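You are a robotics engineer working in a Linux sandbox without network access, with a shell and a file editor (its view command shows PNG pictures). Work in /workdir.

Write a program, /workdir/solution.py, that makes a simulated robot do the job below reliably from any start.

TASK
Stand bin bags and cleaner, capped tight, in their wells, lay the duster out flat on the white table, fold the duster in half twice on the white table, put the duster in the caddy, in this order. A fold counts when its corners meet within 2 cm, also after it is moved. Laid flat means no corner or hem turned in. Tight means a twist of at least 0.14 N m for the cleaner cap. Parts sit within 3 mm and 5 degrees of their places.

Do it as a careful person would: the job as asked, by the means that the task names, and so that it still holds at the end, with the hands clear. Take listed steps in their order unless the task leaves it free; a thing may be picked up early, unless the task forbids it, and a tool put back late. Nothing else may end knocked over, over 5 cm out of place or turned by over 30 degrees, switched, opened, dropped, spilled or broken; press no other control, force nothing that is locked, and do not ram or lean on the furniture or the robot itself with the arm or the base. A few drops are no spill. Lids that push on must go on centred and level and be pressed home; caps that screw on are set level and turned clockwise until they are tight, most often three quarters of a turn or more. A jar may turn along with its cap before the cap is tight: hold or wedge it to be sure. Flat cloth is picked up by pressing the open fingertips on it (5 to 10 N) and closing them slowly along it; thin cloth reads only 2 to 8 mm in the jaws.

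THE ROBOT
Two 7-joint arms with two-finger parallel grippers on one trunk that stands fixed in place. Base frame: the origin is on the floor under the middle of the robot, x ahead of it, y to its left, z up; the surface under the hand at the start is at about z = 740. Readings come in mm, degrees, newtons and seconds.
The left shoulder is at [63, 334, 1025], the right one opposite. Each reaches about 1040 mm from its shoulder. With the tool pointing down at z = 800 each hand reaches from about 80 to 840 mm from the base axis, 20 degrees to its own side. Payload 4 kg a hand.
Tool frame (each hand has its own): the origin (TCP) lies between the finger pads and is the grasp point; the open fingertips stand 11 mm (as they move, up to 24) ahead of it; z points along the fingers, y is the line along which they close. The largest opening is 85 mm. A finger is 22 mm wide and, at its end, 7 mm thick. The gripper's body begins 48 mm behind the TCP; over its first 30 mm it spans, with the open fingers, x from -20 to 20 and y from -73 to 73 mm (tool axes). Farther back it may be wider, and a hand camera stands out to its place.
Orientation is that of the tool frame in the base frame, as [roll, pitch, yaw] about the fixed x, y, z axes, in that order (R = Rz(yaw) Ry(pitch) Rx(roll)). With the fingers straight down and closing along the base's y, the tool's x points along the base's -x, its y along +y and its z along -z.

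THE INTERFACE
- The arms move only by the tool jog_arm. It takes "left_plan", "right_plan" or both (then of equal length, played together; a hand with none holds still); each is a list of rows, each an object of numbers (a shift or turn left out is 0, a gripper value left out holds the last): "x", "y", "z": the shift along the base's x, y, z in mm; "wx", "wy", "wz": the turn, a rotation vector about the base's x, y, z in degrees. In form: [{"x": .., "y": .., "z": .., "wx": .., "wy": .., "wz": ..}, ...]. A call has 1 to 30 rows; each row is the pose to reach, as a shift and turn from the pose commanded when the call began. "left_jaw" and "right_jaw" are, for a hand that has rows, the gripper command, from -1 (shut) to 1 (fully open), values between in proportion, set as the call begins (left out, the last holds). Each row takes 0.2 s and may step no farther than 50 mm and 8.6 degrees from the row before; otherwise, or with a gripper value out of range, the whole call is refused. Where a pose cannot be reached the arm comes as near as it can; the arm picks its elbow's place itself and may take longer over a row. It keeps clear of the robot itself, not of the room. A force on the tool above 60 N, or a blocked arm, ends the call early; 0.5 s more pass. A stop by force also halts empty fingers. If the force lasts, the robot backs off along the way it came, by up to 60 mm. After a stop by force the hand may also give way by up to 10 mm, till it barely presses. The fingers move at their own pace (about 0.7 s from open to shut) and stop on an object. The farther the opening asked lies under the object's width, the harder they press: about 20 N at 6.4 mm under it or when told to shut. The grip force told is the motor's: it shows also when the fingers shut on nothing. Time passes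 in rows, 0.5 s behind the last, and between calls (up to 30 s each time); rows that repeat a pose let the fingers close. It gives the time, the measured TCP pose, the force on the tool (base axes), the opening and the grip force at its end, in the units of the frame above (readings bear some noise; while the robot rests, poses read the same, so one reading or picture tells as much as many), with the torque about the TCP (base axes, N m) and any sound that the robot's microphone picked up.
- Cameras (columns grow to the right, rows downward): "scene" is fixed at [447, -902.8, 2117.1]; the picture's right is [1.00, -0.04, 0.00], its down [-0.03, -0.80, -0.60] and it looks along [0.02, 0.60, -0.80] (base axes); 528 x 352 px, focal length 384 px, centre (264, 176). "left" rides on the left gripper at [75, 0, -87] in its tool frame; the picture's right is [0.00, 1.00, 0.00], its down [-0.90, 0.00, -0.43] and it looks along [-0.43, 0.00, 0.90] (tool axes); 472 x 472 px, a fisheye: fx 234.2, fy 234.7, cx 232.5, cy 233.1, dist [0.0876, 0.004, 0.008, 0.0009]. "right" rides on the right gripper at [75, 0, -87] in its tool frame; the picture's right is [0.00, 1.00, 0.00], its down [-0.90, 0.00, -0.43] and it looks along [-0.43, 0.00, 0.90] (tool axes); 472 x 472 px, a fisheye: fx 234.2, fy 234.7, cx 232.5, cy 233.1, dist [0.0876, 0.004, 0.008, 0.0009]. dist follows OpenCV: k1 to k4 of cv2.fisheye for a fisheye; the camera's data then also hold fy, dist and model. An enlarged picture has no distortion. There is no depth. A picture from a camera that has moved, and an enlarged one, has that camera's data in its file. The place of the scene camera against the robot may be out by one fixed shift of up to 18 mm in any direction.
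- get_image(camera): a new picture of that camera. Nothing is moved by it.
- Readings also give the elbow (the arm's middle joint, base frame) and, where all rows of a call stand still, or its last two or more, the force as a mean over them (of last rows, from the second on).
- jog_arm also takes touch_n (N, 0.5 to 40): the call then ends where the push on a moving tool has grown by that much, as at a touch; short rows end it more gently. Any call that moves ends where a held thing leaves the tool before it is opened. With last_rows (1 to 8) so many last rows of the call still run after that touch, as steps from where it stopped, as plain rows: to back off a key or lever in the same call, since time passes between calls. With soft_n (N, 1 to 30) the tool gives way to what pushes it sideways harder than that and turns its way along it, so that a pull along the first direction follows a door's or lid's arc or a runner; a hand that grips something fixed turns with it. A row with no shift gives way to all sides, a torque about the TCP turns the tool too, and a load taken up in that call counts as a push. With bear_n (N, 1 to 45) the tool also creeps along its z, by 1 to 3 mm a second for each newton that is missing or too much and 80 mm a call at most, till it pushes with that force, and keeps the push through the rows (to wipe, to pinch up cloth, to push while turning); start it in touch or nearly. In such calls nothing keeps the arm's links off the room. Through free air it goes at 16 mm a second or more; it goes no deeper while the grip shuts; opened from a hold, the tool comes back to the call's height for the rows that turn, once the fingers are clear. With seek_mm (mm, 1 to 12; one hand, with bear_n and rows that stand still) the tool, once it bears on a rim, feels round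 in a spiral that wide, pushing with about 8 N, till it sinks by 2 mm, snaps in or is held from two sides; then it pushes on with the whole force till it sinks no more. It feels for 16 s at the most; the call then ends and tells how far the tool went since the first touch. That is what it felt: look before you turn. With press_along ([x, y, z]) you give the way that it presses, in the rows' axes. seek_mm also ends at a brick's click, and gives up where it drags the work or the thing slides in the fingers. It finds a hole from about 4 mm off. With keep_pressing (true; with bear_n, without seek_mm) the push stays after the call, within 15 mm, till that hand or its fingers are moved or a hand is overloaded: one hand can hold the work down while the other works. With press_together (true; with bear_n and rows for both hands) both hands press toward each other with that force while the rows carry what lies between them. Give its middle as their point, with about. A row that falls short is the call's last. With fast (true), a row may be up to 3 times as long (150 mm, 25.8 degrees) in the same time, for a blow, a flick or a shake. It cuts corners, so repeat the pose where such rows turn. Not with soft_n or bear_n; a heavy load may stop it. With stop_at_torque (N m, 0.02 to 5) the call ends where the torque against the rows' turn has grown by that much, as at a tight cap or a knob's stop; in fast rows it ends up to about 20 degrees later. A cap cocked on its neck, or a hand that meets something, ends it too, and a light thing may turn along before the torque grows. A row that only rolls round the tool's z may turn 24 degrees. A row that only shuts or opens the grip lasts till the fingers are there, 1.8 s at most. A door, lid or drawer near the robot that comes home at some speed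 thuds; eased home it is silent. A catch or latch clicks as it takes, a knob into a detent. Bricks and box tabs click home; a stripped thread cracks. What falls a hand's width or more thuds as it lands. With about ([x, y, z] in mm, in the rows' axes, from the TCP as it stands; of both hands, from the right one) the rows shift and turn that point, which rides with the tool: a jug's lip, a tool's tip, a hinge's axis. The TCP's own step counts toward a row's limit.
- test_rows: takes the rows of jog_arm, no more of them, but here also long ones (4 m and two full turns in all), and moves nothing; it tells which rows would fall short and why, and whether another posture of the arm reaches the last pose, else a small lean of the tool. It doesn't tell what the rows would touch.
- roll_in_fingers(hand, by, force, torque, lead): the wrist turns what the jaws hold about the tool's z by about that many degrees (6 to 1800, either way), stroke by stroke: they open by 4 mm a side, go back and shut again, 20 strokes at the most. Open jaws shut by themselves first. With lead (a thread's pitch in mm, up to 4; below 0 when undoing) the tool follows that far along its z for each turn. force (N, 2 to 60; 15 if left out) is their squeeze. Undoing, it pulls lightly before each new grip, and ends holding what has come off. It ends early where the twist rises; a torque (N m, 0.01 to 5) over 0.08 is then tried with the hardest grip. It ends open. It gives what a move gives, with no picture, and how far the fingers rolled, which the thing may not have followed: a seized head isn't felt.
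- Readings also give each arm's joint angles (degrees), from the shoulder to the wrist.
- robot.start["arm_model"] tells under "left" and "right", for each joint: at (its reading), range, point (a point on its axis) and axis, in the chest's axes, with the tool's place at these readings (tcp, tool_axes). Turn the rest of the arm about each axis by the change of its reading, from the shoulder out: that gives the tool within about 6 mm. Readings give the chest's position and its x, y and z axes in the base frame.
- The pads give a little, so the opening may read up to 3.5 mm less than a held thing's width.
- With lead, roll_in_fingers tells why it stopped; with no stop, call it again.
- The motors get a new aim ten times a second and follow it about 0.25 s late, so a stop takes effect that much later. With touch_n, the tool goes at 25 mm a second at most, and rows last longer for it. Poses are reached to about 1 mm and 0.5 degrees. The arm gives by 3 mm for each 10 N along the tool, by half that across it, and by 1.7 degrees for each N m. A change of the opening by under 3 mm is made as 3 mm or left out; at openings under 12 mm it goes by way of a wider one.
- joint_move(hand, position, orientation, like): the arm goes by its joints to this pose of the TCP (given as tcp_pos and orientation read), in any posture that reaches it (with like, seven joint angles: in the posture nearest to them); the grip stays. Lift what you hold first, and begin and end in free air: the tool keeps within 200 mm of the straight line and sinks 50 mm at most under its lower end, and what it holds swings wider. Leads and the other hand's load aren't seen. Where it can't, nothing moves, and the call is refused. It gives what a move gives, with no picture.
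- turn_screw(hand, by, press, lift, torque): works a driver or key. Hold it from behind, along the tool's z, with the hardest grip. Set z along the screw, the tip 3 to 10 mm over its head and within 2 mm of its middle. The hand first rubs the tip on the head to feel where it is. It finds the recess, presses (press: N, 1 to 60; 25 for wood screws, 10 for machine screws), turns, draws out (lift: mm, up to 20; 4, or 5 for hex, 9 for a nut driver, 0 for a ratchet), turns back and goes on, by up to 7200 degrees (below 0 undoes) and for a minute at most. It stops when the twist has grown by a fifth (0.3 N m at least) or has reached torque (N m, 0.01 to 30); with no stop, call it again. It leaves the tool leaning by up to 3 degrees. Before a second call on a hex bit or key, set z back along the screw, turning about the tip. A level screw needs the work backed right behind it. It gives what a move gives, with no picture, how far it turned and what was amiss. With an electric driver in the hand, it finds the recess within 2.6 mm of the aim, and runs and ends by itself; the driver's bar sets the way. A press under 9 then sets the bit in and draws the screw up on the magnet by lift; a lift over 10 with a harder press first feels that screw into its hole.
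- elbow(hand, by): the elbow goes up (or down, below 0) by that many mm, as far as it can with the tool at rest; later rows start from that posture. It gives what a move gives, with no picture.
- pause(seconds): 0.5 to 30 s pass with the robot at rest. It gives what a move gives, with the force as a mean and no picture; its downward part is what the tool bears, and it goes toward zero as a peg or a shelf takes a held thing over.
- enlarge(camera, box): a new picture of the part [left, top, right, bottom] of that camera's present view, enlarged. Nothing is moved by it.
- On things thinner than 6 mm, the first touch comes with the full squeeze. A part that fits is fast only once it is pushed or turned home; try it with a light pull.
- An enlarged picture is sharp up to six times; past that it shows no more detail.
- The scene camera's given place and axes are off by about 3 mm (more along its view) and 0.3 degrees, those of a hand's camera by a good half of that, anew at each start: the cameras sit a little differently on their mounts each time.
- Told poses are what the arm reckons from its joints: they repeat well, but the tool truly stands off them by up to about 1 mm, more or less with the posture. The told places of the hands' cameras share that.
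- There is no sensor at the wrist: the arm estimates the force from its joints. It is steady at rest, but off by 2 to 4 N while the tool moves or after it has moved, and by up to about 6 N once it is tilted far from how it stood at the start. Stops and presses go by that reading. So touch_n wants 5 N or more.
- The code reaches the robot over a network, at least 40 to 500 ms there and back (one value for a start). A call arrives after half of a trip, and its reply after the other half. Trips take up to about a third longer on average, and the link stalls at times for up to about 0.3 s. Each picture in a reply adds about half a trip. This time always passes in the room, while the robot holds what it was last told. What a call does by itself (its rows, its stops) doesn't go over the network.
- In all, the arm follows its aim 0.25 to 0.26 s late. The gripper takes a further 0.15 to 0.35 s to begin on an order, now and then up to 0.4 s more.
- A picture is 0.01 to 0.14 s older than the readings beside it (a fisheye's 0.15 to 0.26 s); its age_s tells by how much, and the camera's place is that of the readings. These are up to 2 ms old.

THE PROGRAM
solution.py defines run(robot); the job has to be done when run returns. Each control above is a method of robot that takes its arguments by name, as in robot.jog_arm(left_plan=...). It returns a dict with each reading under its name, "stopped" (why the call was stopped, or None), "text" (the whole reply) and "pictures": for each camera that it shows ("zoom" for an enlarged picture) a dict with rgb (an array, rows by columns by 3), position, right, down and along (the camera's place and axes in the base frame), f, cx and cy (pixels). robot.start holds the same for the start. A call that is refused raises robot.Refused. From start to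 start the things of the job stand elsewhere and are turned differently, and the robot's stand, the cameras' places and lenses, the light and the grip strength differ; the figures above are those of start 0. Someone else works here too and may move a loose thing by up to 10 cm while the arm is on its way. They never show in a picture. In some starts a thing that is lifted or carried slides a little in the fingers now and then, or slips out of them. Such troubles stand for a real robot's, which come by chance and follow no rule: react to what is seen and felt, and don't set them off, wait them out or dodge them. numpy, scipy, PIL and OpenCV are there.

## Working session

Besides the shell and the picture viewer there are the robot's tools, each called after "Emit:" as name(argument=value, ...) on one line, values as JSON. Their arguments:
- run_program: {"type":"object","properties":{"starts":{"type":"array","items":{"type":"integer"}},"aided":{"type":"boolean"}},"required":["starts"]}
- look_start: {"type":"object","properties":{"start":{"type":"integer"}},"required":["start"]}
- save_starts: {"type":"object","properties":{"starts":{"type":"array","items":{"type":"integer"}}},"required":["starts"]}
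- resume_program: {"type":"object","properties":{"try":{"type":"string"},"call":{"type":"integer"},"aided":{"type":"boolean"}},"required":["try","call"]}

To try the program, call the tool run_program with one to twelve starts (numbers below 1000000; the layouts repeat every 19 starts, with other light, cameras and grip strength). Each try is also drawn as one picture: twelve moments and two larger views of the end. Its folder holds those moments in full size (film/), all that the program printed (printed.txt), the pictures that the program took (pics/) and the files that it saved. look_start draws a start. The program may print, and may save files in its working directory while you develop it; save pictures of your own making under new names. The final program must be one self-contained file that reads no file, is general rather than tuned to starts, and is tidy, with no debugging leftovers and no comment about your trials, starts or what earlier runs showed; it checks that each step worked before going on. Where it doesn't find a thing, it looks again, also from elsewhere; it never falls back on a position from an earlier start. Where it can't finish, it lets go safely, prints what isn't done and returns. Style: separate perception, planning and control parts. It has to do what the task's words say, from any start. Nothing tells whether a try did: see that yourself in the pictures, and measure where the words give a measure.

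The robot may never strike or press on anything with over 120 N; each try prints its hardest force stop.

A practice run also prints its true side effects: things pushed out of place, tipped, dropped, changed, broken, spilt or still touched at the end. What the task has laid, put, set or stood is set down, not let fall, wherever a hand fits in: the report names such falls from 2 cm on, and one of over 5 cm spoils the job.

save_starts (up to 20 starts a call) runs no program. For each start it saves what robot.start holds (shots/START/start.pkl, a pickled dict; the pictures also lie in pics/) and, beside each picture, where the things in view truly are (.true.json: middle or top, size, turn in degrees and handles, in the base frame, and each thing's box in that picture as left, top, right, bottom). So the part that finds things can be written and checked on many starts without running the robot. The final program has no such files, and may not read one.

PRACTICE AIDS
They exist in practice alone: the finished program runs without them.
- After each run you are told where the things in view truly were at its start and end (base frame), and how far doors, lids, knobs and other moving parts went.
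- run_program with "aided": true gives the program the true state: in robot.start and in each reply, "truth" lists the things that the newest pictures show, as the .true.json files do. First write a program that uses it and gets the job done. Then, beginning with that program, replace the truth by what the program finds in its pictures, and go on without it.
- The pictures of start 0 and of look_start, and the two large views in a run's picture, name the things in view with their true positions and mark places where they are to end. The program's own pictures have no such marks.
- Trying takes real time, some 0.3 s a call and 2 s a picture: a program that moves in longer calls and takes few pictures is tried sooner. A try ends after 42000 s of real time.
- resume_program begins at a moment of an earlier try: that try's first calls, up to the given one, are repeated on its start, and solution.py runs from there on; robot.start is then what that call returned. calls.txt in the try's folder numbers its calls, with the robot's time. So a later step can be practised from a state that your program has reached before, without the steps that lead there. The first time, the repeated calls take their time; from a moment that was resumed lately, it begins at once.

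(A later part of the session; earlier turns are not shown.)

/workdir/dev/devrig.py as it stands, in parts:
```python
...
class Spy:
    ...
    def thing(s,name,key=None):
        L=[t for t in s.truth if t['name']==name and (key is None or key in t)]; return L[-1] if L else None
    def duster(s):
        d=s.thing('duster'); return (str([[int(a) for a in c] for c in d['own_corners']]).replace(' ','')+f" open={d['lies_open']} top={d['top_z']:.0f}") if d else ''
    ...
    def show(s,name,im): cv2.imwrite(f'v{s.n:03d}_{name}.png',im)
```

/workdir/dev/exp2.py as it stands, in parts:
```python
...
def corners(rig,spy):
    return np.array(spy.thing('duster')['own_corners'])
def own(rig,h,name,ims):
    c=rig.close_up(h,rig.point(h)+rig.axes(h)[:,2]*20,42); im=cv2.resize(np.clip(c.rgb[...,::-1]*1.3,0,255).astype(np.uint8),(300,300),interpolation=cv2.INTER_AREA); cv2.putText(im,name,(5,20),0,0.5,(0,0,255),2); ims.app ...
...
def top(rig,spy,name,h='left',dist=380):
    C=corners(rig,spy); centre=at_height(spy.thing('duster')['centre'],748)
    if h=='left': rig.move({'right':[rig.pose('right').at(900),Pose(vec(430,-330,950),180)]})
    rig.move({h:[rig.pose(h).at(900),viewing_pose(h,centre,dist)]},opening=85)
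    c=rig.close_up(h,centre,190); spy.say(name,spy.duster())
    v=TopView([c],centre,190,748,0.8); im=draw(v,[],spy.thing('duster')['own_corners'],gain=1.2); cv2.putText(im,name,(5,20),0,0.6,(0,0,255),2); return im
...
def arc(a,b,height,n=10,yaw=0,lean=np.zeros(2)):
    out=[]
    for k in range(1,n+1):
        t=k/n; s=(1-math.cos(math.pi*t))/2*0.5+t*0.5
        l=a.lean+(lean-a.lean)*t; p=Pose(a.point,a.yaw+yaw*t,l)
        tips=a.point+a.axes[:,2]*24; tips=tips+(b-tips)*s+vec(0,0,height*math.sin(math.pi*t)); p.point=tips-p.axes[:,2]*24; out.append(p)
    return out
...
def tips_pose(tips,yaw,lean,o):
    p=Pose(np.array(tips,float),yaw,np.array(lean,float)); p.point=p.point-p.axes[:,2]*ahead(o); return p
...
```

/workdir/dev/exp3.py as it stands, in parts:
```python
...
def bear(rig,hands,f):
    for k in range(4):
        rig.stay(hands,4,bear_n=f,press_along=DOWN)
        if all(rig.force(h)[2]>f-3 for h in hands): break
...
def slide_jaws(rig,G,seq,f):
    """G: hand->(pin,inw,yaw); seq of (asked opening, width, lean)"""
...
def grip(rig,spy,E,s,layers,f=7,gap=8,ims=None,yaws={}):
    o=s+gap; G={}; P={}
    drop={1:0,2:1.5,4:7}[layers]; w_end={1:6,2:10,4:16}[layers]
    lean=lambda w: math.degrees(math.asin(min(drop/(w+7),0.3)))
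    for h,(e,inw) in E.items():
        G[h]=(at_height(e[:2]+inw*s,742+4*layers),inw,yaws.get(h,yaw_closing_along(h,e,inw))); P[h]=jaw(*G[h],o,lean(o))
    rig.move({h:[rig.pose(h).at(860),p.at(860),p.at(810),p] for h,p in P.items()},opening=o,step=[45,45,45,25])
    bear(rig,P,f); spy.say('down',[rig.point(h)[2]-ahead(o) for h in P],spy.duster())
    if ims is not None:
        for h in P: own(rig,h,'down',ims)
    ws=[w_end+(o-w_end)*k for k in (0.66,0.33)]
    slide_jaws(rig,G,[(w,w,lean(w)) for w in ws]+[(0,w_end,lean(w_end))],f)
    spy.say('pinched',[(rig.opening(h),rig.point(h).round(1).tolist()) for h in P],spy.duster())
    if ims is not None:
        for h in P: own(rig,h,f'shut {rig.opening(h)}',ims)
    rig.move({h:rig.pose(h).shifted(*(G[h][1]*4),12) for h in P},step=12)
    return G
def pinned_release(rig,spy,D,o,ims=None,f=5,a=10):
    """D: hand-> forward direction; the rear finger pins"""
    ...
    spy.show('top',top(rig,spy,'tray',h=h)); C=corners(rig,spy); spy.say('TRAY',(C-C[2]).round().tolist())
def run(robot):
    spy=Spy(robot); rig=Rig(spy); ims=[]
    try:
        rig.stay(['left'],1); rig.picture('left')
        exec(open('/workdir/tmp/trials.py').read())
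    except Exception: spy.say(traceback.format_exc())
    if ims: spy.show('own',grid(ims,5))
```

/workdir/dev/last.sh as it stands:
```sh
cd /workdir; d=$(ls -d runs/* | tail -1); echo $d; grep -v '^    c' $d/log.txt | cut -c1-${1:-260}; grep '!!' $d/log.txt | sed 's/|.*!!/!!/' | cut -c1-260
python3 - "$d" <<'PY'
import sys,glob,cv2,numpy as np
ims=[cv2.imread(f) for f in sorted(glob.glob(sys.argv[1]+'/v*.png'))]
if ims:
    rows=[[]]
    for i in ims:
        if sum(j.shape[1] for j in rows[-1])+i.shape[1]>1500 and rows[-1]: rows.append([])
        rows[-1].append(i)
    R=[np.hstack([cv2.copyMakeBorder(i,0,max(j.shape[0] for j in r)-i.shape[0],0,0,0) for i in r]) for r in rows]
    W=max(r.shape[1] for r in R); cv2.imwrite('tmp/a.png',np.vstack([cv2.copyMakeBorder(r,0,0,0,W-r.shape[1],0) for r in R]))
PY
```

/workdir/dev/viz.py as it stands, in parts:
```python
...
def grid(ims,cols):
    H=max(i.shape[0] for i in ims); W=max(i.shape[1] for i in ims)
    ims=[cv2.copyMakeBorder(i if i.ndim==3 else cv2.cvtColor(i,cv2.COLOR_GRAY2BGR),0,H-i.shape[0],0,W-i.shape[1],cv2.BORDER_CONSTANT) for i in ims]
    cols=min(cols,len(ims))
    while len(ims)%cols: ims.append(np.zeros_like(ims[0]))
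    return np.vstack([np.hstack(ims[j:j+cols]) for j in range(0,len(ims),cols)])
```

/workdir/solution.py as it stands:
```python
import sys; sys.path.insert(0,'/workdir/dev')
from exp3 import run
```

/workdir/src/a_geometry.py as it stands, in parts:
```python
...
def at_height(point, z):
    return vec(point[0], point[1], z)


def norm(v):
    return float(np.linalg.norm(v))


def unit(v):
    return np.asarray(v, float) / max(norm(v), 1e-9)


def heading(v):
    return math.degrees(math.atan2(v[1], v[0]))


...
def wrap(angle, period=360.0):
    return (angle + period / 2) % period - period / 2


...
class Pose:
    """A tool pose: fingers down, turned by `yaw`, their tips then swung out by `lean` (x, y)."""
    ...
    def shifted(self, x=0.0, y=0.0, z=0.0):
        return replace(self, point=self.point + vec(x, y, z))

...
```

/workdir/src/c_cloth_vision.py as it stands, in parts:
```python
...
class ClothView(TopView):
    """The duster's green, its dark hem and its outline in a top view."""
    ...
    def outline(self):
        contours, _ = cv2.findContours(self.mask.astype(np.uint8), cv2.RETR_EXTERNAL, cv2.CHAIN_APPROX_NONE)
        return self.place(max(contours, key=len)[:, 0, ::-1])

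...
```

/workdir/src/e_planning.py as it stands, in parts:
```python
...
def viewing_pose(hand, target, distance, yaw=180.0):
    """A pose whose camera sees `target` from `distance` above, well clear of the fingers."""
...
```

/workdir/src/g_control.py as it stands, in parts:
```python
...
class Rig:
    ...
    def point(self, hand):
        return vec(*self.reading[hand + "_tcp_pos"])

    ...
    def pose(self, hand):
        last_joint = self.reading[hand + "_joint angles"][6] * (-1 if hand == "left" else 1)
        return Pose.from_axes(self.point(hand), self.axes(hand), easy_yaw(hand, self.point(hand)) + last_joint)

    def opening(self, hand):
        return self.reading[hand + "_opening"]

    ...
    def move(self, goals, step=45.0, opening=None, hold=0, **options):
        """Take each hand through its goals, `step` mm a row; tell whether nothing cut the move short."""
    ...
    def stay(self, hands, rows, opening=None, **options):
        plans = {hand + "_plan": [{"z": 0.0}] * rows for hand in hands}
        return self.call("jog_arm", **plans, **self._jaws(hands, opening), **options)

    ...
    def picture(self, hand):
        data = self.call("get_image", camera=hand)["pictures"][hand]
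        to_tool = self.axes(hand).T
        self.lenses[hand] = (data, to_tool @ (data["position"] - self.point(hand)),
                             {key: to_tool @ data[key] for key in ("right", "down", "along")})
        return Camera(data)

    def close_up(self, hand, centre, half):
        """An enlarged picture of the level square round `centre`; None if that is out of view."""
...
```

View /workdir/tmp/a.png

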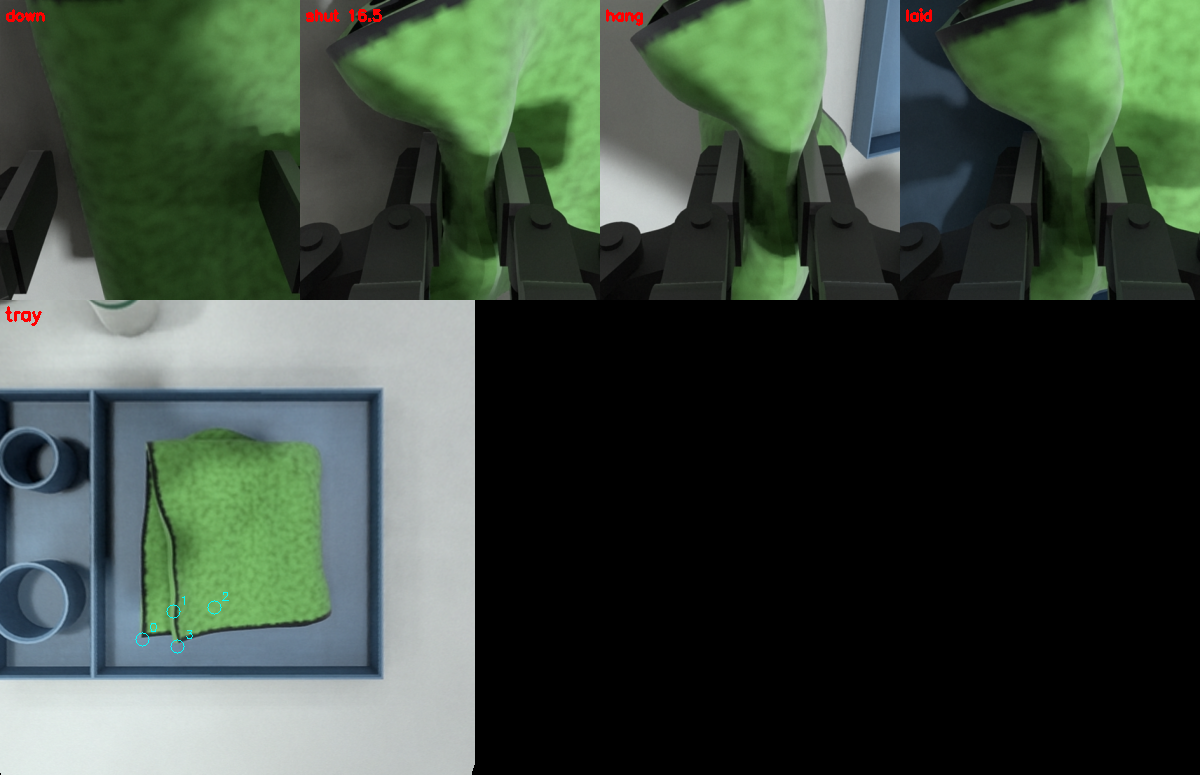

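```bash
cd /workdir; python3 - <<'EOF'
s=open('dev/exp3.py').read()
s=s.replace("drop={1:0,2:1.5,4:7}[layers]","drop={1:0,2:4,4:12}[layers]").replace("min(drop/(w+7),0.3)","min(drop/(w+7),0.38)")
s=s.replace("def run(robot):",'''def transfer3(rig,spy,ims,e,inw,tray,s=62,f=9,h='right'):
    G=grip(rig,spy,{h:(e,inw)},s,4,f=f,ims=ims); i3=np.append(inw,0); yaw=G[h][2]
    T=lambda p,lean: tips_pose(p,yaw,inw*lean,0)
    p0=G[h][0]; Q=lambda along,z,lean: T(at_height(tray+inw*along,z),lean)
    rig.move({h:[T(p0+i3*10+vec(0,0,45),22)]},step=20); spy.say('up',rig.opening(h),spy.duster()); own(rig,h,'up',ims)
    rig.move({h:[Q(150,825,25),Q(85,815,25)]},step=20); spy.say('rim',rig.opening(h),spy.duster())
    rig.move({h:[Q(20,775,25),Q(-25,765,22)]},step=15,hold=1); spy.say('laid',spy.duster()); own(rig,h,'laid',ims)
    bear(rig,[h],7); lean=lambda w: math.degrees(math.asin(min(10/(w+7),0.38)))
    slide_jaws(rig,{h:(at_height(tray+inw*-5,0),inw,yaw)},[(w,w,lean(w)) for w in (35,66)],7); spy.say('opened',spy.duster())
    rig.move({h:[rig.pose(h).shifted(z=15),rig.pose(h).shifted(z=150)]},step=[8,30]); spy.say('lifted',spy.duster())
    spy.show('top',top(rig,spy,'tray',h=h)); C=corners(rig,spy); spy.say('TRAY',(C-C[2]).round().tolist())
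def run(robot):''')
open('dev/exp3.py','w').write(s)
EOF
cat > tmp/trials.py <<'EOF'
C=corners(rig,spy); spy.say('BEFORE',(C-C[2]).round().tolist())
transfer3(rig,spy,ims,vec(C[:,0].mean()-50,C[:,1].min()),vec(0,1),vec(540,-330))
EOF
```

```text
(no output)
```

Emit:
resume_program(try="014_start7", call=102, aided=true)

```text
start 7: the program ran to its end; ended at 219 s after 24 calls; force stops 0; side effects: none; picture: runs/016_start7/film.png
truly, at the start (base frame, mm): cleaner bottle middle [335.0, -418.0, 810.0], turned -114.0 degrees; bin bag roll middle [322.0, -544.0, 800.0], turned -122.0 degrees; cleaner cap middle [288.0, -191.0, 750.0], turned 10.0 degrees; duster middle [534.0, 286.0, 759.0], its own corners [[409.0, 329.0, 746.0], [502.0, 195.0, 746.0], [526.0, 220.0, 791.0], [599.0, 426.0, 743.0]], 33% lying open; white table top [540.0, -60.0, 740.0], turned -90.0 degrees; caddy top [520.0, -330.0, 744.0], turned -90.0 degrees; rag middle [471.0, -829.0, 752.0], its own corners [[425.0, -764.0, 743.0], [420.0, -775.0, 749.0], [398.0, -780.0, 743.0], [413.0, -769.0, 758.0]], 31% lying open; order thirteen bag middle [660.0, -800.0, 868.0], turned -87.0 degrees; order fifteen bag middle [660.0, -925.0, 868.0], turned -85.0 degrees
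truly, at the end (base frame, mm): cleaner bottle middle [335.0, -418.0, 810.0], turned -114.0 degrees; bin bag roll middle [322.0, -544.0, 800.0], turned -122.0 degrees; cleaner cap middle [288.0, -191.0, 750.0], turned 10.0 degrees; duster middle [519.0, -323.0, 759.0], its own corners [[598.0, -390.0, 767.0], [580.0, -397.0, 747.0], [577.0, -378.0, 747.0], [594.0, -373.0, 774.0]], 26% lying open; white table top [540.0, -60.0, 740.0], turned -90.0 degrees; caddy top [520.0, -330.0, 744.0], turned -90.0 degrees; caddy middle [520.0, -370.0, 762.0], turned -90.0 degrees
```

```bash
sh /workdir/dev/last.sh; tail -1 $(ls -d /workdir/runs/* | tail -1)/calls.txt
```

```text
runs/016_start7
[2 t=188 r=3] BEFORE [[9.0, -1.0, 16.0], [-5.0, -10.0, 0.0], [0.0, 0.0, 0.0], [2.0, 12.0, 29.0]]
[5 t=195 r=37] down [np.float64(745.9)] [[624,-114,764],[611,-124,743],[617,-114,743],[614,-101,775]] open=0.27 top=780
[10 t=200 r=103] pinched [(13.2, [567.1, -77.7, 771.8])] [[621,-87,793],[606,-89,750],[607,-76,749],[612,-76,792]] open=0.23 top=793
[13 t=203 r=144] up 11.2 [[620,-65,850],[608,-68,805],[607,-55,805],[606,-44,849]] open=0.2 top=850
[15 t=206 r=192] rim 11.2 [[592,-259,863],[581,-261,818],[579,-248,818],[579,-239,862]] open=0.19 top=863
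[16 t=208 r=234] laid [[594,-369,811],[580,-373,766],[579,-359,759],[581,-349,810]] open=0.24 top=811
[21 t=215 r=319] opened [[597,-390,768],[580,-397,747],[577,-378,747],[585,-372,778]] open=0.26 top=801
[22 t=217 r=333] lifted [[598,-390,767],[580,-397,747],[577,-378,747],[594,-373,774]] open=0.26 top=800
[24 t=218 r=337] tray [[598,-390,767],[580,-397,747],[577,-378,747],[594,-373,774]] open=0.26 top=800
[24 t=218 r=337] TRAY [[21.0, -12.0, 20.0], [3.0, -19.0, 0.0], [0.0, 0.0, 0.0], [17.0, 5.0, 27.0]]
126 218.6 s enlarge
```

View /workdir/tmp/a.png

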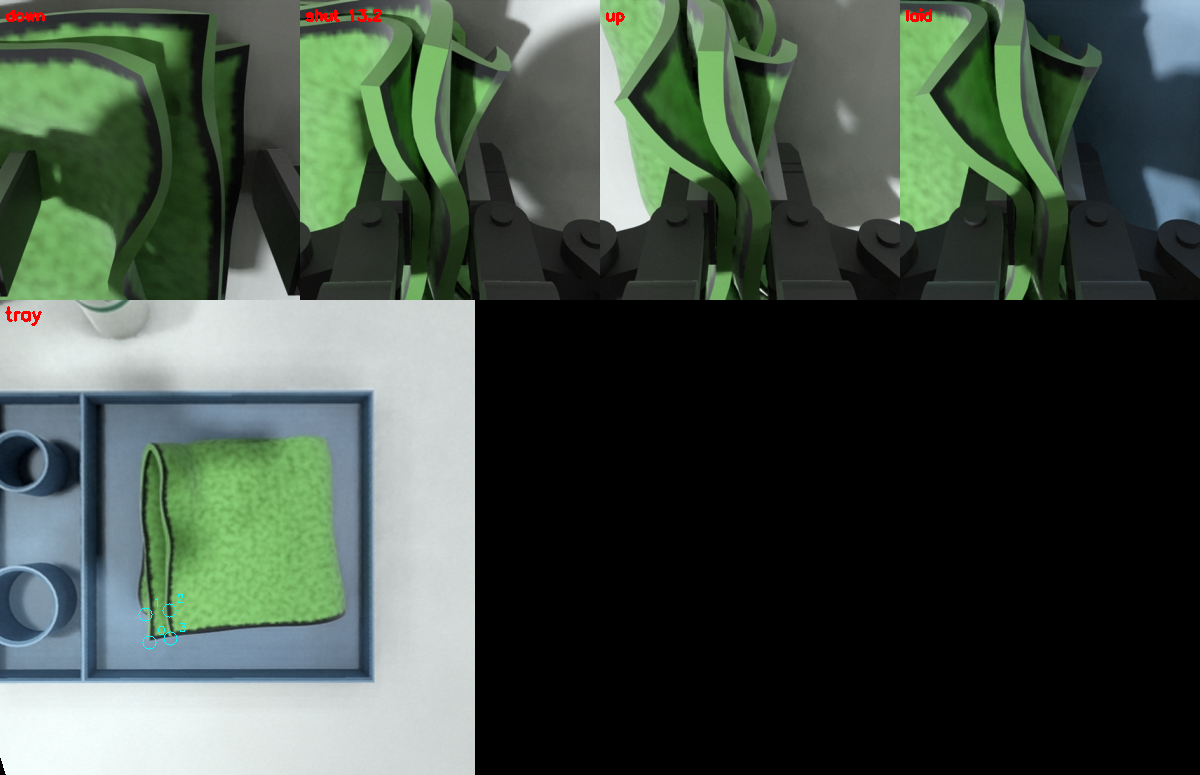

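```bash
cd /workdir; sed -n '112,117p' runs/015_start7/calls.txt; cat > tmp/trials.py <<'EOF'
h='right'; inw=vec(0,-1); yaw=rig.pose(h).yaw; tray=vec(520,-330)
spy.say('yaw',yaw,spy.duster())
Q=lambda along,z,lean: tips_pose(at_height(tray-inw*along,z),yaw,inw*lean,0)
rig.move({h:[Q(-75,925,20),Q(-80,872,20)]},step=[40,20],hold=2); spy.say('over',spy.duster())
rig.move({h:[Q(-55,850,20),Q(-15,812,20)]},step=10); spy.say('half',spy.duster())
rig.move({h:[Q(17,778,19),Q(30,764,17)]},step=12,hold=1); spy.say('laid',spy.duster())
bear(rig,[h],6); lean=lambda w: math.degrees(math.asin(min(7/(w+7),0.3)))
slide_jaws(rig,{h:(at_height(tray-inw*20,0),inw,yaw)},[(w,w,lean(w)) for w in (35,70)],6); spy.say('opened',spy.duster())
rig.move({h:[rig.pose(h).shifted(z=15),rig.pose(h).shifted(z=150)]},step=[8,30]); spy.say('lifted',spy.duster())
spy.show('top',top(rig,spy,'tray',h=h)); C=corners(rig,spy); spy.say('TRAY',(C-C[2]).round().tolist())
EOF
```

```text
112 199.1 s jog_arm
113 201.1 s jog_arm
114 201.3 s enlarge
115 202.5 s jog_arm
116 204.6 s jog_arm
117 204.8 s enlarge
```

Emit:
resume_program(try="015_start7", call=116, aided=true)

```text
start 7: the program ran to its end; ended at 206 s after 2 calls; force stops 0; side effects: cloth green is still touched; picture: runs/017_start7/film.png
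truly, at the start (base frame, mm): cleaner bottle middle [335.0, -418.0, 810.0], turned -114.0 degrees; bin bag roll middle [322.0, -544.0, 800.0], turned -122.0 degrees; cleaner cap middle [288.0, -191.0, 750.0], turned 10.0 degrees; duster middle [534.0, 286.0, 759.0], its own corners [[409.0, 329.0, 746.0], [502.0, 195.0, 746.0], [526.0, 220.0, 791.0], [599.0, 426.0, 743.0]], 33% lying open; white table top [540.0, -60.0, 740.0], turned -90.0 degrees; caddy top [520.0, -330.0, 744.0], turned -90.0 degrees; rag middle [471.0, -829.0, 752.0], its own corners [[425.0, -764.0, 743.0], [420.0, -775.0, 749.0], [398.0, -780.0, 743.0], [413.0, -769.0, 758.0]], 31% lying open; order thirteen bag middle [660.0, -800.0, 868.0], turned -87.0 degrees; order fifteen bag middle [660.0, -925.0, 868.0], turned -85.0 degrees
truly, at the end (base frame, mm): cleaner bottle middle [335.0, -418.0, 810.0], turned -114.0 degrees; bin bag roll middle [322.0, -544.0, 800.0], turned -122.0 degrees; cleaner cap middle [288.0, -191.0, 750.0], turned 10.0 degrees; duster middle [544.0, -79.0, 880.0], its own corners [[617.0, -92.0, 819.0], [599.0, -84.0, 801.0], [604.0, -78.0, 798.0], [616.0, -104.0, 850.0]], 13% lying open; white table top [540.0, -60.0, 740.0], turned -90.0 degrees; caddy top [520.0, -330.0, 744.0], turned -90.0 degrees; caddy middle [520.0, -370.0, 762.0], turned -90.0 degrees
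```

```bash
sh /workdir/dev/last.sh; tail -1 $(ls -d /workdir/runs/* | tail -1)/calls.txt
```

```text
runs/017_start7
[2 t=206 r=9] yaw 180.09999999999997 [[616,-90,819],[599,-82,801],[603,-76,797],[616,-103,849]] open=0.13 top=944
[2 t=206 r=9] Traceback (most recent call last):
  File "/workdir/dev/exp3.py", line 108, in run
    exec(open('/workdir/tmp/trials.py').read())
    ~~~~^^^^^^^^^^^^^^^^^^^^^^^^^^^^^^^^^^^^^^^
  File "<string>", line 4, in <module>
  File "<string>", line 3, in <lambda>
NameError: name 'tray' is not defined. Did you mean: 'trial'?

118 205.8 s get_image
```

View /workdir/tmp/a.png

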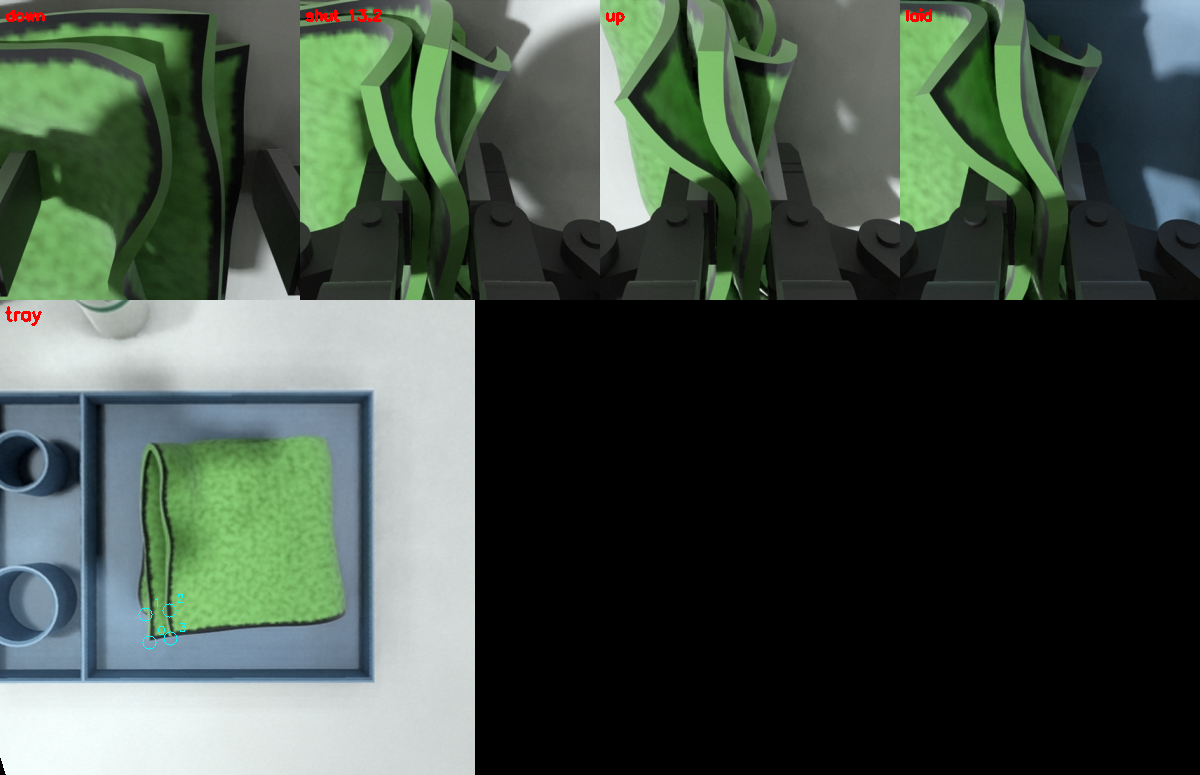

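```bash
cd /workdir; sed -i "s|exec(open('/workdir/tmp/trials.py').read())|exec(open('/workdir/tmp/trials.py').read(),{**globals(),**locals()})|" dev/exp3.py
```

```text
(no output)
```

Emit:
resume_program(try="015_start7", call=116, aided=true)

```text
start 7: the program ran to its end; ended at 224 s after 12 calls; force stops 0; side effects: none; picture: runs/018_start7/film.png
truly, at the start (base frame, mm): cleaner bottle middle [335.0, -418.0, 810.0], turned -114.0 degrees; bin bag roll middle [322.0, -544.0, 800.0], turned -122.0 degrees; cleaner cap middle [288.0, -191.0, 750.0], turned 10.0 degrees; duster middle [534.0, 286.0, 759.0], its own corners [[409.0, 329.0, 746.0], [502.0, 195.0, 746.0], [526.0, 220.0, 791.0], [599.0, 426.0, 743.0]], 33% lying open; white table top [540.0, -60.0, 740.0], turned -90.0 degrees; caddy top [520.0, -330.0, 744.0], turned -90.0 degrees; rag middle [471.0, -829.0, 752.0], its own corners [[425.0, -764.0, 743.0], [420.0, -775.0, 749.0], [398.0, -780.0, 743.0], [413.0, -769.0, 758.0]], 31% lying open; order thirteen bag middle [660.0, -800.0, 868.0], turned -87.0 degrees; order fifteen bag middle [660.0, -925.0, 868.0], turned -85.0 degrees
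truly, at the end (base frame, mm): cleaner bottle middle [335.0, -418.0, 810.0], turned -114.0 degrees; bin bag roll middle [322.0, -544.0, 800.0], turned -122.0 degrees; cleaner cap middle [288.0, -191.0, 750.0], turned 10.0 degrees; duster middle [521.0, -329.0, 760.0], its own corners [[594.0, -399.0, 762.0], [578.0, -409.0, 752.0], [579.0, -404.0, 747.0], [593.0, -380.0, 774.0]], 25% lying open; white table top [540.0, -60.0, 740.0], turned -90.0 degrees; caddy top [520.0, -330.0, 744.0], turned -90.0 degrees; caddy middle [520.0, -370.0, 762.0], turned -90.0 degrees
```

```bash
sh /workdir/dev/last.sh; tail -1 $(ls -d /workdir/runs/* | tail -1)/calls.txt
```

```text
runs/018_start7
[2 t=206 r=11] yaw 180.09999999999997 [[616,-90,819],[599,-82,801],[603,-76,797],[616,-103,849]] open=0.13 top=944
[3 t=209 r=39] over [[594,-429,780],[575,-420,762],[578,-414,756],[594,-442,810]] open=0.13 top=904
[4 t=213 r=70] half [[594,-406,757],[579,-414,752],[579,-404,747],[593,-391,767]] open=0.16 top=844
[5 t=215 r=91] laid [[593,-399,764],[578,-409,752],[579,-404,747],[592,-381,772]] open=0.22 top=797
[8 t=219 r=133] opened [[593,-399,762],[578,-409,752],[579,-404,747],[592,-380,774]] open=0.25 top=789
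[9 t=222 r=143] lifted [[594,-399,762],[578,-409,752],[579,-404,747],[593,-380,774]] open=0.25 top=789
[12 t=224 r=149] tray [[594,-399,762],[578,-409,752],[579,-404,747],[593,-380,774]] open=0.25 top=789
[12 t=224 r=149] TRAY [[15.0, 5.0, 15.0], [-1.0, -5.0, 5.0], [0.0, 0.0, 0.0], [14.0, 24.0, 27.0]]
128 224.2 s enlarge
```

```bash
cd /workdir; tail -3 runs/005_start13/log.txt | cut -c1-200; cat > dev/exp4.py <<'EOF'
from exp3 import *
def order(C):
    m=C[:,:2].mean(0); a=[wrap(heading(c[:2]-m)) for c in C]
    return [int(np.argmin([abs(wrap(x-t)) for x in a])) for t in (135,-135,-45,45)]  # near-left, near-right, far-right, far-left
def rel(spy,ids,base): 
    C=np.array(spy.thing('duster')['own_corners'])[ids]; return (C-C[base]).round().astype(int).tolist(), round(max(norm(a[:2]-b[:2]) for a in C for b in C))
def fold1(rig,spy,ims,ids,s=44,skew=8,inset=22,H=85):
    C=corners(rig,spy)[ids]; side=unit(C[0][:2]-C[1][:2]); inw=vec(side[1],-side[0])
    grip(rig,spy,{'left':(C[0][:2]-side*inset,inw),'right':(C[1][:2]+side*inset,inw)},s,1)
    def T():
        C=corners(rig,spy)[ids]
        return {'left':at_height(C[3][:2]-side*(inset-skew)-inw*s,753),'right':at_height(C[2][:2]+side*(inset+skew)-inw*s,753)}
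    W={h:arc(rig.pose(h),t,H,lean=inw*10) for h,t in T().items()}
    rig.move({h:w[:8] for h,w in W.items()},step=40,hold=1); spy.say('near',spy.duster())
    rig.move({h:tips_pose(t,W[h][-1].yaw,inw*10,0) for h,t in T().items()},step=20,hold=1); spy.say('over',spy.duster())
    pinned_release(rig,spy,{h:inw for h in HANDS},70)
    spy.show('top',top(rig,spy,'fold1')); C=corners(rig,spy)[ids]; spy.say('FOLD1',(C[0]-C[3]).round(),(C[1]-C[2]).round())
def fold2(rig,spy,ims,ids,s=54,short=12,off=35,H=85,h='left'):
    C=corners(rig,spy)[ids]; A=C[2][:2]; inw=unit(C[3][:2]-A); side=vec(inw[1],-inw[0])
    if side[0]>0: side=-side
    grip(rig,spy,{h:(A+side*off,inw)},s,2,ims=ims)
    T=lambda: at_height(corners(rig,spy)[ids][3][:2]+side*off-inw*(s-short),764)
    W=arc(rig.pose(h),T(),H,lean=inw*10)
    rig.move({h:W[:8]},step=40,hold=1); spy.say('near',spy.duster()); own(rig,h,'near',ims)
    rig.move({h:tips_pose(T(),W[-1].yaw,inw*10,0)},step=20,hold=1); spy.say('over',spy.duster())
    pinned_release(rig,spy,{h:inw},80,ims)
    spy.show('top',top(rig,spy,'fold2')); spy.say('FOLD2',rel(spy,ids,3))
def pack_edge(rig,spy,h='right'):
    centre=at_height(spy.thing('duster')['centre'],755)
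    rig.move({'left':[rig.pose('left').at(950),Pose(vec(430,400,950),180)]})
    rig.move({h:[rig.pose(h).at(900),viewing_pose(h,centre,330)]},opening=85)
    v=ClothView([rig.close_up(h,centre,130)],centre,130,755,0.7); o=v.outline(); mid=(o.min(0)+o.max(0))/2
    band=o[(abs(o[:,0]-mid[0])<40)&(o[:,1]<mid[1])]; k=np.polyfit(band[:,0]-mid[0],band[:,1],1)
    spy.say('pack',o.min(0).round(),o.max(0).round(),k); return vec(mid[0],k[1]),unit(vec(-k[0],1))
def transfer4(rig,spy,ims,ids,e,inw,tray,s=50,back=-25,h='right'):
    G=grip(rig,spy,{h:(e,inw)},s,4,f=8,ims=ims); yaw=G[h][2]; p0=G[h][0]; spy.say('GRIPPED',rel(spy,ids,3))
    u=vec(0,1); Q=lambda along,z,lean: tips_pose(at_height(tray+u*along,z),yaw,u*lean,0)
    rig.move({h:[Q(175,810,0),Q(100,805,back)]},step=20); spy.say('rim',rig.opening(h),spy.duster()); own(rig,h,'rim',ims)
    rig.move({h:[Q(30,790,back),Q(-15,770,back)]},step=15,hold=1); spy.say('in',rel(spy,ids,3),spy.duster())
    rig.move({h:[Q(-35,764,20)]},step=15,hold=1); spy.say('laid',rel(spy,ids,3),spy.duster())
    bear(rig,[h],7); lean=lambda w: math.degrees(math.asin(min(10/(w+7),0.38)))
    slide_jaws(rig,{h:(at_height(tray+u*-20,0),inw,yaw)},[(w,w,lean(w)) for w in (35,60)],7); spy.say('opened',spy.duster())
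    rig.move({h:[rig.pose(h).shifted(z=15),rig.pose(h).shifted(z=150)]},step=[8,30])
    spy.show('top',top(rig,spy,'tray',h=h)); spy.say('TRAY',rel(spy,ids,3))
def run(robot):
    spy=Spy(robot); rig=Rig(spy); ims=[]
    try:
        rig.stay(['left'],1); rig.picture('left')
        exec(open('/workdir/tmp/trials.py').read(),{**globals(),**locals()})
    except Exception: spy.say(traceback.format_exc())
    if ims: spy.show('own',grid(ims,5))
EOF
sed -i 's/exp3/exp4/' solution.py
cat > tmp/trials.py <<'EOF'
ids=order(corners(rig,spy)); spy.say(ids)
fold1(rig,spy,ims,ids); fold2(rig,spy,ims,ids)
e,inw=pack_edge(rig,spy)
transfer4(rig,spy,ims,ids,e,inw,vec(570,-330))
EOF
```

```text
    c51 t=112.9 jog_arm left_jaw=1.0 |l n=6 p=[394.2,4.6,1088.3] f=[0.5,-0.5,-0.4] tz=0.03 o=85.3 g=0.0 j=[30,23,-23,72,9,87,-52] # [[323,-149,747],[323,136,747],[609,158,750],[618,-136,746]] open=1.0
[56 t=113 r=479] look area 86896 [[323,-149,747],[323,136,747],[609,158,750],[618,-136,746]] open=1.0 top=752
[56 t=113 r=479] matched [0, 1, 2, 3]
```

Emit:
resume_program(try="005_start13", call=56, aided=true)

```text
start 13: the program ran to its end; ended at 213 s after 60 calls; force stops 0; side effects: none; picture: runs/019_start13/film.png
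truly, at the start (base frame, mm): cleaner bottle middle [380.0, -536.0, 810.0], turned -110.0 degrees; bin bag roll middle [403.0, -364.0, 800.0], turned -36.0 degrees; cleaner cap middle [392.0, -240.0, 750.0], turned 41.0 degrees; duster middle [546.0, 266.0, 760.0], its own corners [[432.0, 217.0, 758.0], [543.0, 176.0, 748.0], [565.0, 231.0, 774.0], [572.0, 414.0, 743.0]], 32% lying open; white table top [590.0, -60.0, 740.0], turned -90.0 degrees; caddy top [570.0, -330.0, 744.0], turned -90.0 degrees; rag middle [521.0, -829.0, 752.0], its own corners [[475.0, -764.0, 743.0], [470.0, -775.0, 749.0], [448.0, -780.0, 743.0], [463.0, -769.0, 758.0]], 31% lying open; order thirteen bag middle [710.0, -800.0, 868.0], turned -87.0 degrees
truly, at the end (base frame, mm): cleaner bottle middle [380.0, -536.0, 810.0], turned -110.0 degrees; bin bag roll middle [403.0, -364.0, 800.0], turned -36.0 degrees; cleaner cap middle [392.0, -240.0, 750.0], turned 41.0 degrees; duster middle [567.0, -321.0, 758.0], its own corners [[662.0, -266.0, 756.0], [633.0, -249.0, 754.0], [632.0, -257.0, 748.0], [635.0, -262.0, 769.0]], 27% lying open; white table top [590.0, -60.0, 740.0], turned -90.0 degrees; caddy top [570.0, -330.0, 744.0], turned -90.0 degrees; caddy middle [570.0, -370.0, 762.0], turned -90.0 degrees
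```

```bash
sh /workdir/dev/last.sh; tail -1 $(ls -d /workdir/runs/* | tail -1)/calls.txt
```

```text
runs/019_start13
[2 t=116 r=4] [1, 0, 3, 2]
[4 t=123 r=16] down [np.float64(742.8), np.float64(742.5)] [[324,-149,748],[322,135,749],[609,158,750],[618,-136,746]] open=1.0 top=750
[7 t=129 r=52] pinched [(4.1, [364.5, 113.8, 767.4]), (4.9, [362.3, -127.4, 767.3])] [[360,-150,746],[364,133,763],[607,157,751],[613,-138,746]] open=0.9 top=763
[9 t=132 r=80] near [[537,-132,806],[533,156,822],[616,157,751],[607,-136,746]] open=0.49 top=822
[10 t=134 r=92] over [[561,-128,756],[568,161,773],[623,157,751],[608,-135,746]] open=0.49 top=773
[11 t=136 r=107] pinned [[566.9, 141.6, 776.6], [559.1, -105.2, 774.2]] [[561,-128,753],[568,161,772],[624,158,751],[608,-135,746]] open=0.49 top=772
[14 t=140 r=136] opened [[624,-108,774],[569,160,775],[622,157,752],[611,-132,746]] open=0.5 top=775
[15 t=141 r=143] lifted [[639,-109,749],[625,171,754],[623,159,746],[611,-132,746]] open=0.52 top=763
[18 t=148 r=153] fold1 [[639,-109,749],[625,171,754],[623,159,746],[611,-132,746]] open=0.52 top=763
[18 t=148 r=153] FOLD1 [ 2. 12.  8.] [28. 23.  3.]
[20 t=154 r=168] down [np.float64(743.7)] [[639,-110,752],[625,171,754],[623,159,746],[612,-133,746]] open=0.51 top=763
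[24 t=159 r=200] pinched [(7.3, [577.7, -87.2, 767.5])] [[632,-109,766],[624,168,754],[622,156,746],[597,-103,743]] open=0.46 top=783
[27 t=163 r=232] near [[642,71,836],[623,173,754],[622,161,746],[606,72,810]] open=0.26 top=853
[29 t=165 r=250] over [[648,112,792],[623,175,755],[622,163,747],[607,100,764]] open=0.26 top=813
[30 t=166 r=264] pinned [[585.3, 116.8, 787.0]] [[648,113,791],[623,175,756],[622,163,748],[607,100,763]] open=0.27 top=811
[33 t=171 r=293] opened [[650,164,754],[623,177,753],[621,165,745],[624,163,773]] open=0.28 top=781
[35 t=173 r=301] lifted [[650,165,748],[622,178,749],[621,165,743],[625,167,764]] open=0.29 top=781
[38 t=176 r=307] fold2 [[650,165,748],[622,178,749],[621,165,743],[625,167,764]] open=0.29 top=781
[38 t=176 r=307] FOLD2 ([[1, 13, 6], [29, 0, 5], [4, 2, 21], [0, 0, 0]], 31)
[42 t=184 r=316] pack [474.  24.] [648. 183.] [-0.05683157 26.25438596]
[44 t=189 r=330] down [np.float64(746.4)] [[650,166,749],[622,179,749],[621,166,743],[625,167,764]] open=0.28 top=781
[48 t=194 r=375] pinched [(11.1, [563.9, 62.3, 774.3])] [[652,168,750],[625,180,749],[624,167,743],[625,167,765]] open=0.25 top=792
[50 t=195 r=393] GRIPPED ([[1, 13, 6], [28, 1, 9], [0, 0, 22], [0, 0, 0]], 30)
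[51 t=199 r=433] rim 8.9 [[665,-158,754],[638,-144,748],[636,-158,743],[636,-153,760]] open=0.21 top=834
[53 t=202 r=467] in ([[2, 10, 7], [32, -8, 13], [3, -6, 21], [0, 0, 0]], 35) [[665,-259,761],[635,-241,755],[633,-251,748],[636,-257,769]] open=0.23 top=800
[54 t=204 r=488] laid ([[1, 7, 7], [31, -11, 8], [-6, -9, 19], [0, 0, 0]], 37) [[663,-268,756],[633,-250,755],[632,-257,748],[626,-266,767]] open=0.24 top=797
[57 t=209 r=528] opened [[662,-266,756],[633,-249,754],[632,-257,748],[635,-261,769]] open=0.27 top=783
[60 t=213 r=539] tray [[662,-266,756],[633,-249,754],[632,-257,748],[635,-262,769]] open=0.27 top=784
[60 t=213 r=539] TRAY ([[1, 8, 6], [30, -9, 8], [3, -5, 21], [0, 0, 0]], 34)
116 213.1 s enlarge
```

View /workdir/tmp/a.png

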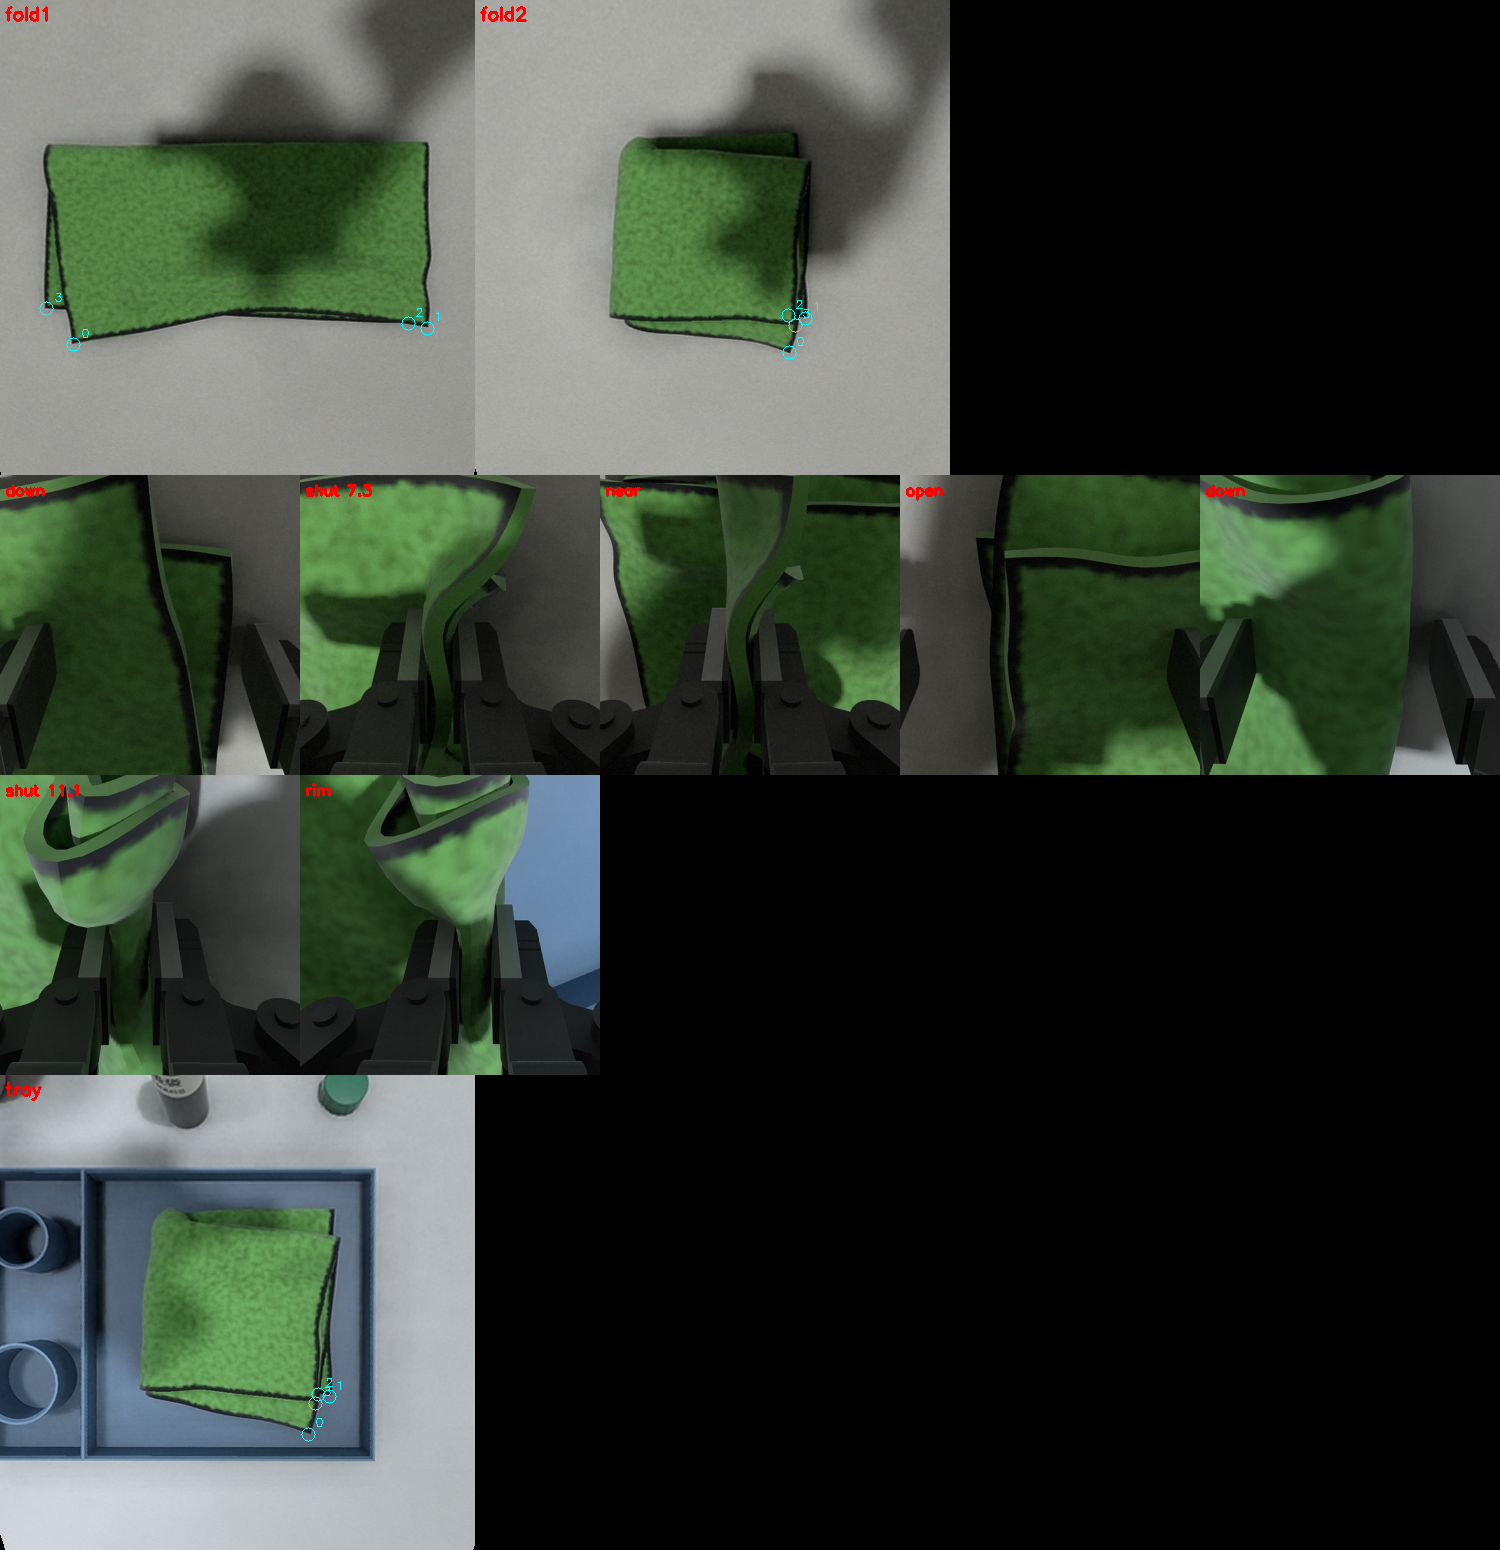

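```bash
cd /workdir; sed -n '/c10 /,/c15 /p' runs/019_start13/log.txt | grep '^    c' | sed 's/ tz=[-0-9.]*//g; s/ j=\[[^]]*\]//g; s/press_along=\[0, 0, -1\]//' | cut -c1-260; cat > tmp/trials.py <<'EOF'
spy.say('start',[rig.point(h) for h in HANDS],spy.duster())
rig.stay(HANDS,2,opening=25); spy.say('25',spy.duster())
rig.stay(HANDS,2,opening=85); spy.say('85',spy.duster())
for h in HANDS: own(rig,h,'open',ims)
rig.move({h:[rig.pose(h).shifted(z=15),rig.pose(h).shifted(z=70)] for h in HANDS},step=[8,20]); spy.say('lifted',spy.duster())
EOF
```

```text
    c10 t=134.1 jog_arm  |l n=5 p=[566.9,141.7,777.6] f=[-1.9,-3.2,3.2] o=4.1 g=41.8 |r n=5 p=[559.1,-105.1,776.9] f=[0.1,4.0,0.5] o=4.9 g=26.6 # [[561,-128,756],[568,161,773],[623,157,751],[608,-135,746]] open=0.49 top=773
    c11 t=135.6 jog_arm bear_n=5  |l n=4 p=[566.9,141.6,776.6] f=[-1.7,-4.1,4.5] o=4.1 g=42.6 |r n=4 p=[559.1,-105.2,774.2] f=[-0.2,4.5,2.3] o=4.9 g=26.7 # [[561,-128,753],[568,161,772],[624,158,751],[608,-135,746]] open=0.49 top=772
    c12 t=137.0 jog_arm left_jaw=-0.48 right_jaw=-0.48 bear_n=5  |l n=3 p=[575.8,144.1,777.3] f=[-2.3,-2.0,3.1] o=21.9 g=0.4 |r n=3 p=[566.3,-106.9,774.2] f=[-1.7,1.8,1.0] o=21.9 g=0.5 # [[561,-117,756],[571,162,776],[623,159,751],[610,-133,746]] open=0.49 top
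    c13 t=138.3 jog_arm left_jaw=0.06 right_jaw=0.06 bear_n=5  |l n=3 p=[587.7,142.6,776.5] f=[-1.2,-1.1,3.3] o=45.1 g=0.8 |r n=3 p=[579.7,-105.5,772.7] f=[-3.0,-0.6,4.5] o=45.1 g=0.7 # [[573,-111,803],[571,161,775],[623,158,752],[612,-133,746]] open=0.49 top=
    c14 t=139.7 jog_arm left_jaw=0.65 right_jaw=0.65 bear_n=5  |l n=3 p=[600.4,141.2,773.4] f=[-1.0,-1.3,4.3] o=70.5 g=1.0 |r n=3 p=[592.4,-105.3,769.3] f=[-2.3,0.3,3.5] o=70.5 g=1.9 # [[624,-108,774],[569,160,775],[622,157,752],[611,-132,746]] open=0.5 top=77
    c15 t=141.4 jog_arm  |l n=5 p=[599.3,140.0,841.1] f=[1.7,-1.5,-0.9] o=69.9 g=0.0 |r n=5 p=[592.9,-105.4,838.1] f=[-0.8,-0.6,-0.9] o=69.9 g=0.1 # [[639,-109,749],[625,171,754],[623,159,746],[611,-132,746]] open=0.52 top=763
```

Emit:
resume_program(try="019_start13", call=66, aided=true)

```text
start 13: the program ran to its end; ended at 143 s after 8 calls; force stops 0; side effects: none; picture: runs/020_start13/film.png
truly, at the start (base frame, mm): cleaner bottle middle [380.0, -536.0, 810.0], turned -110.0 degrees; bin bag roll middle [403.0, -364.0, 800.0], turned -36.0 degrees; cleaner cap middle [392.0, -240.0, 750.0], turned 41.0 degrees; duster middle [546.0, 266.0, 760.0], its own corners [[432.0, 217.0, 758.0], [543.0, 176.0, 748.0], [565.0, 231.0, 774.0], [572.0, 414.0, 743.0]], 32% lying open; white table top [590.0, -60.0, 740.0], turned -90.0 degrees; caddy top [570.0, -330.0, 744.0], turned -90.0 degrees; rag middle [521.0, -829.0, 752.0], its own corners [[475.0, -764.0, 743.0], [470.0, -775.0, 749.0], [448.0, -780.0, 743.0], [463.0, -769.0, 758.0]], 31% lying open; order thirteen bag middle [710.0, -800.0, 868.0], turned -87.0 degrees
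truly, at the end (base frame, mm): cleaner bottle middle [380.0, -536.0, 810.0], turned -110.0 degrees; bin bag roll middle [403.0, -364.0, 800.0], turned -36.0 degrees; cleaner cap middle [392.0, -240.0, 750.0], turned 41.0 degrees; duster middle [519.0, 21.0, 748.0], its own corners [[515.0, -122.0, 766.0], [488.0, 171.0, 755.0], [592.0, 161.0, 751.0], [590.0, -132.0, 746.0]], 50% lying open; white table top [590.0, -60.0, 740.0], turned -90.0 degrees; caddy top [570.0, -330.0, 744.0], turned -90.0 degrees; caddy middle [570.0, -370.0, 762.0], turned -90.0 degrees
```

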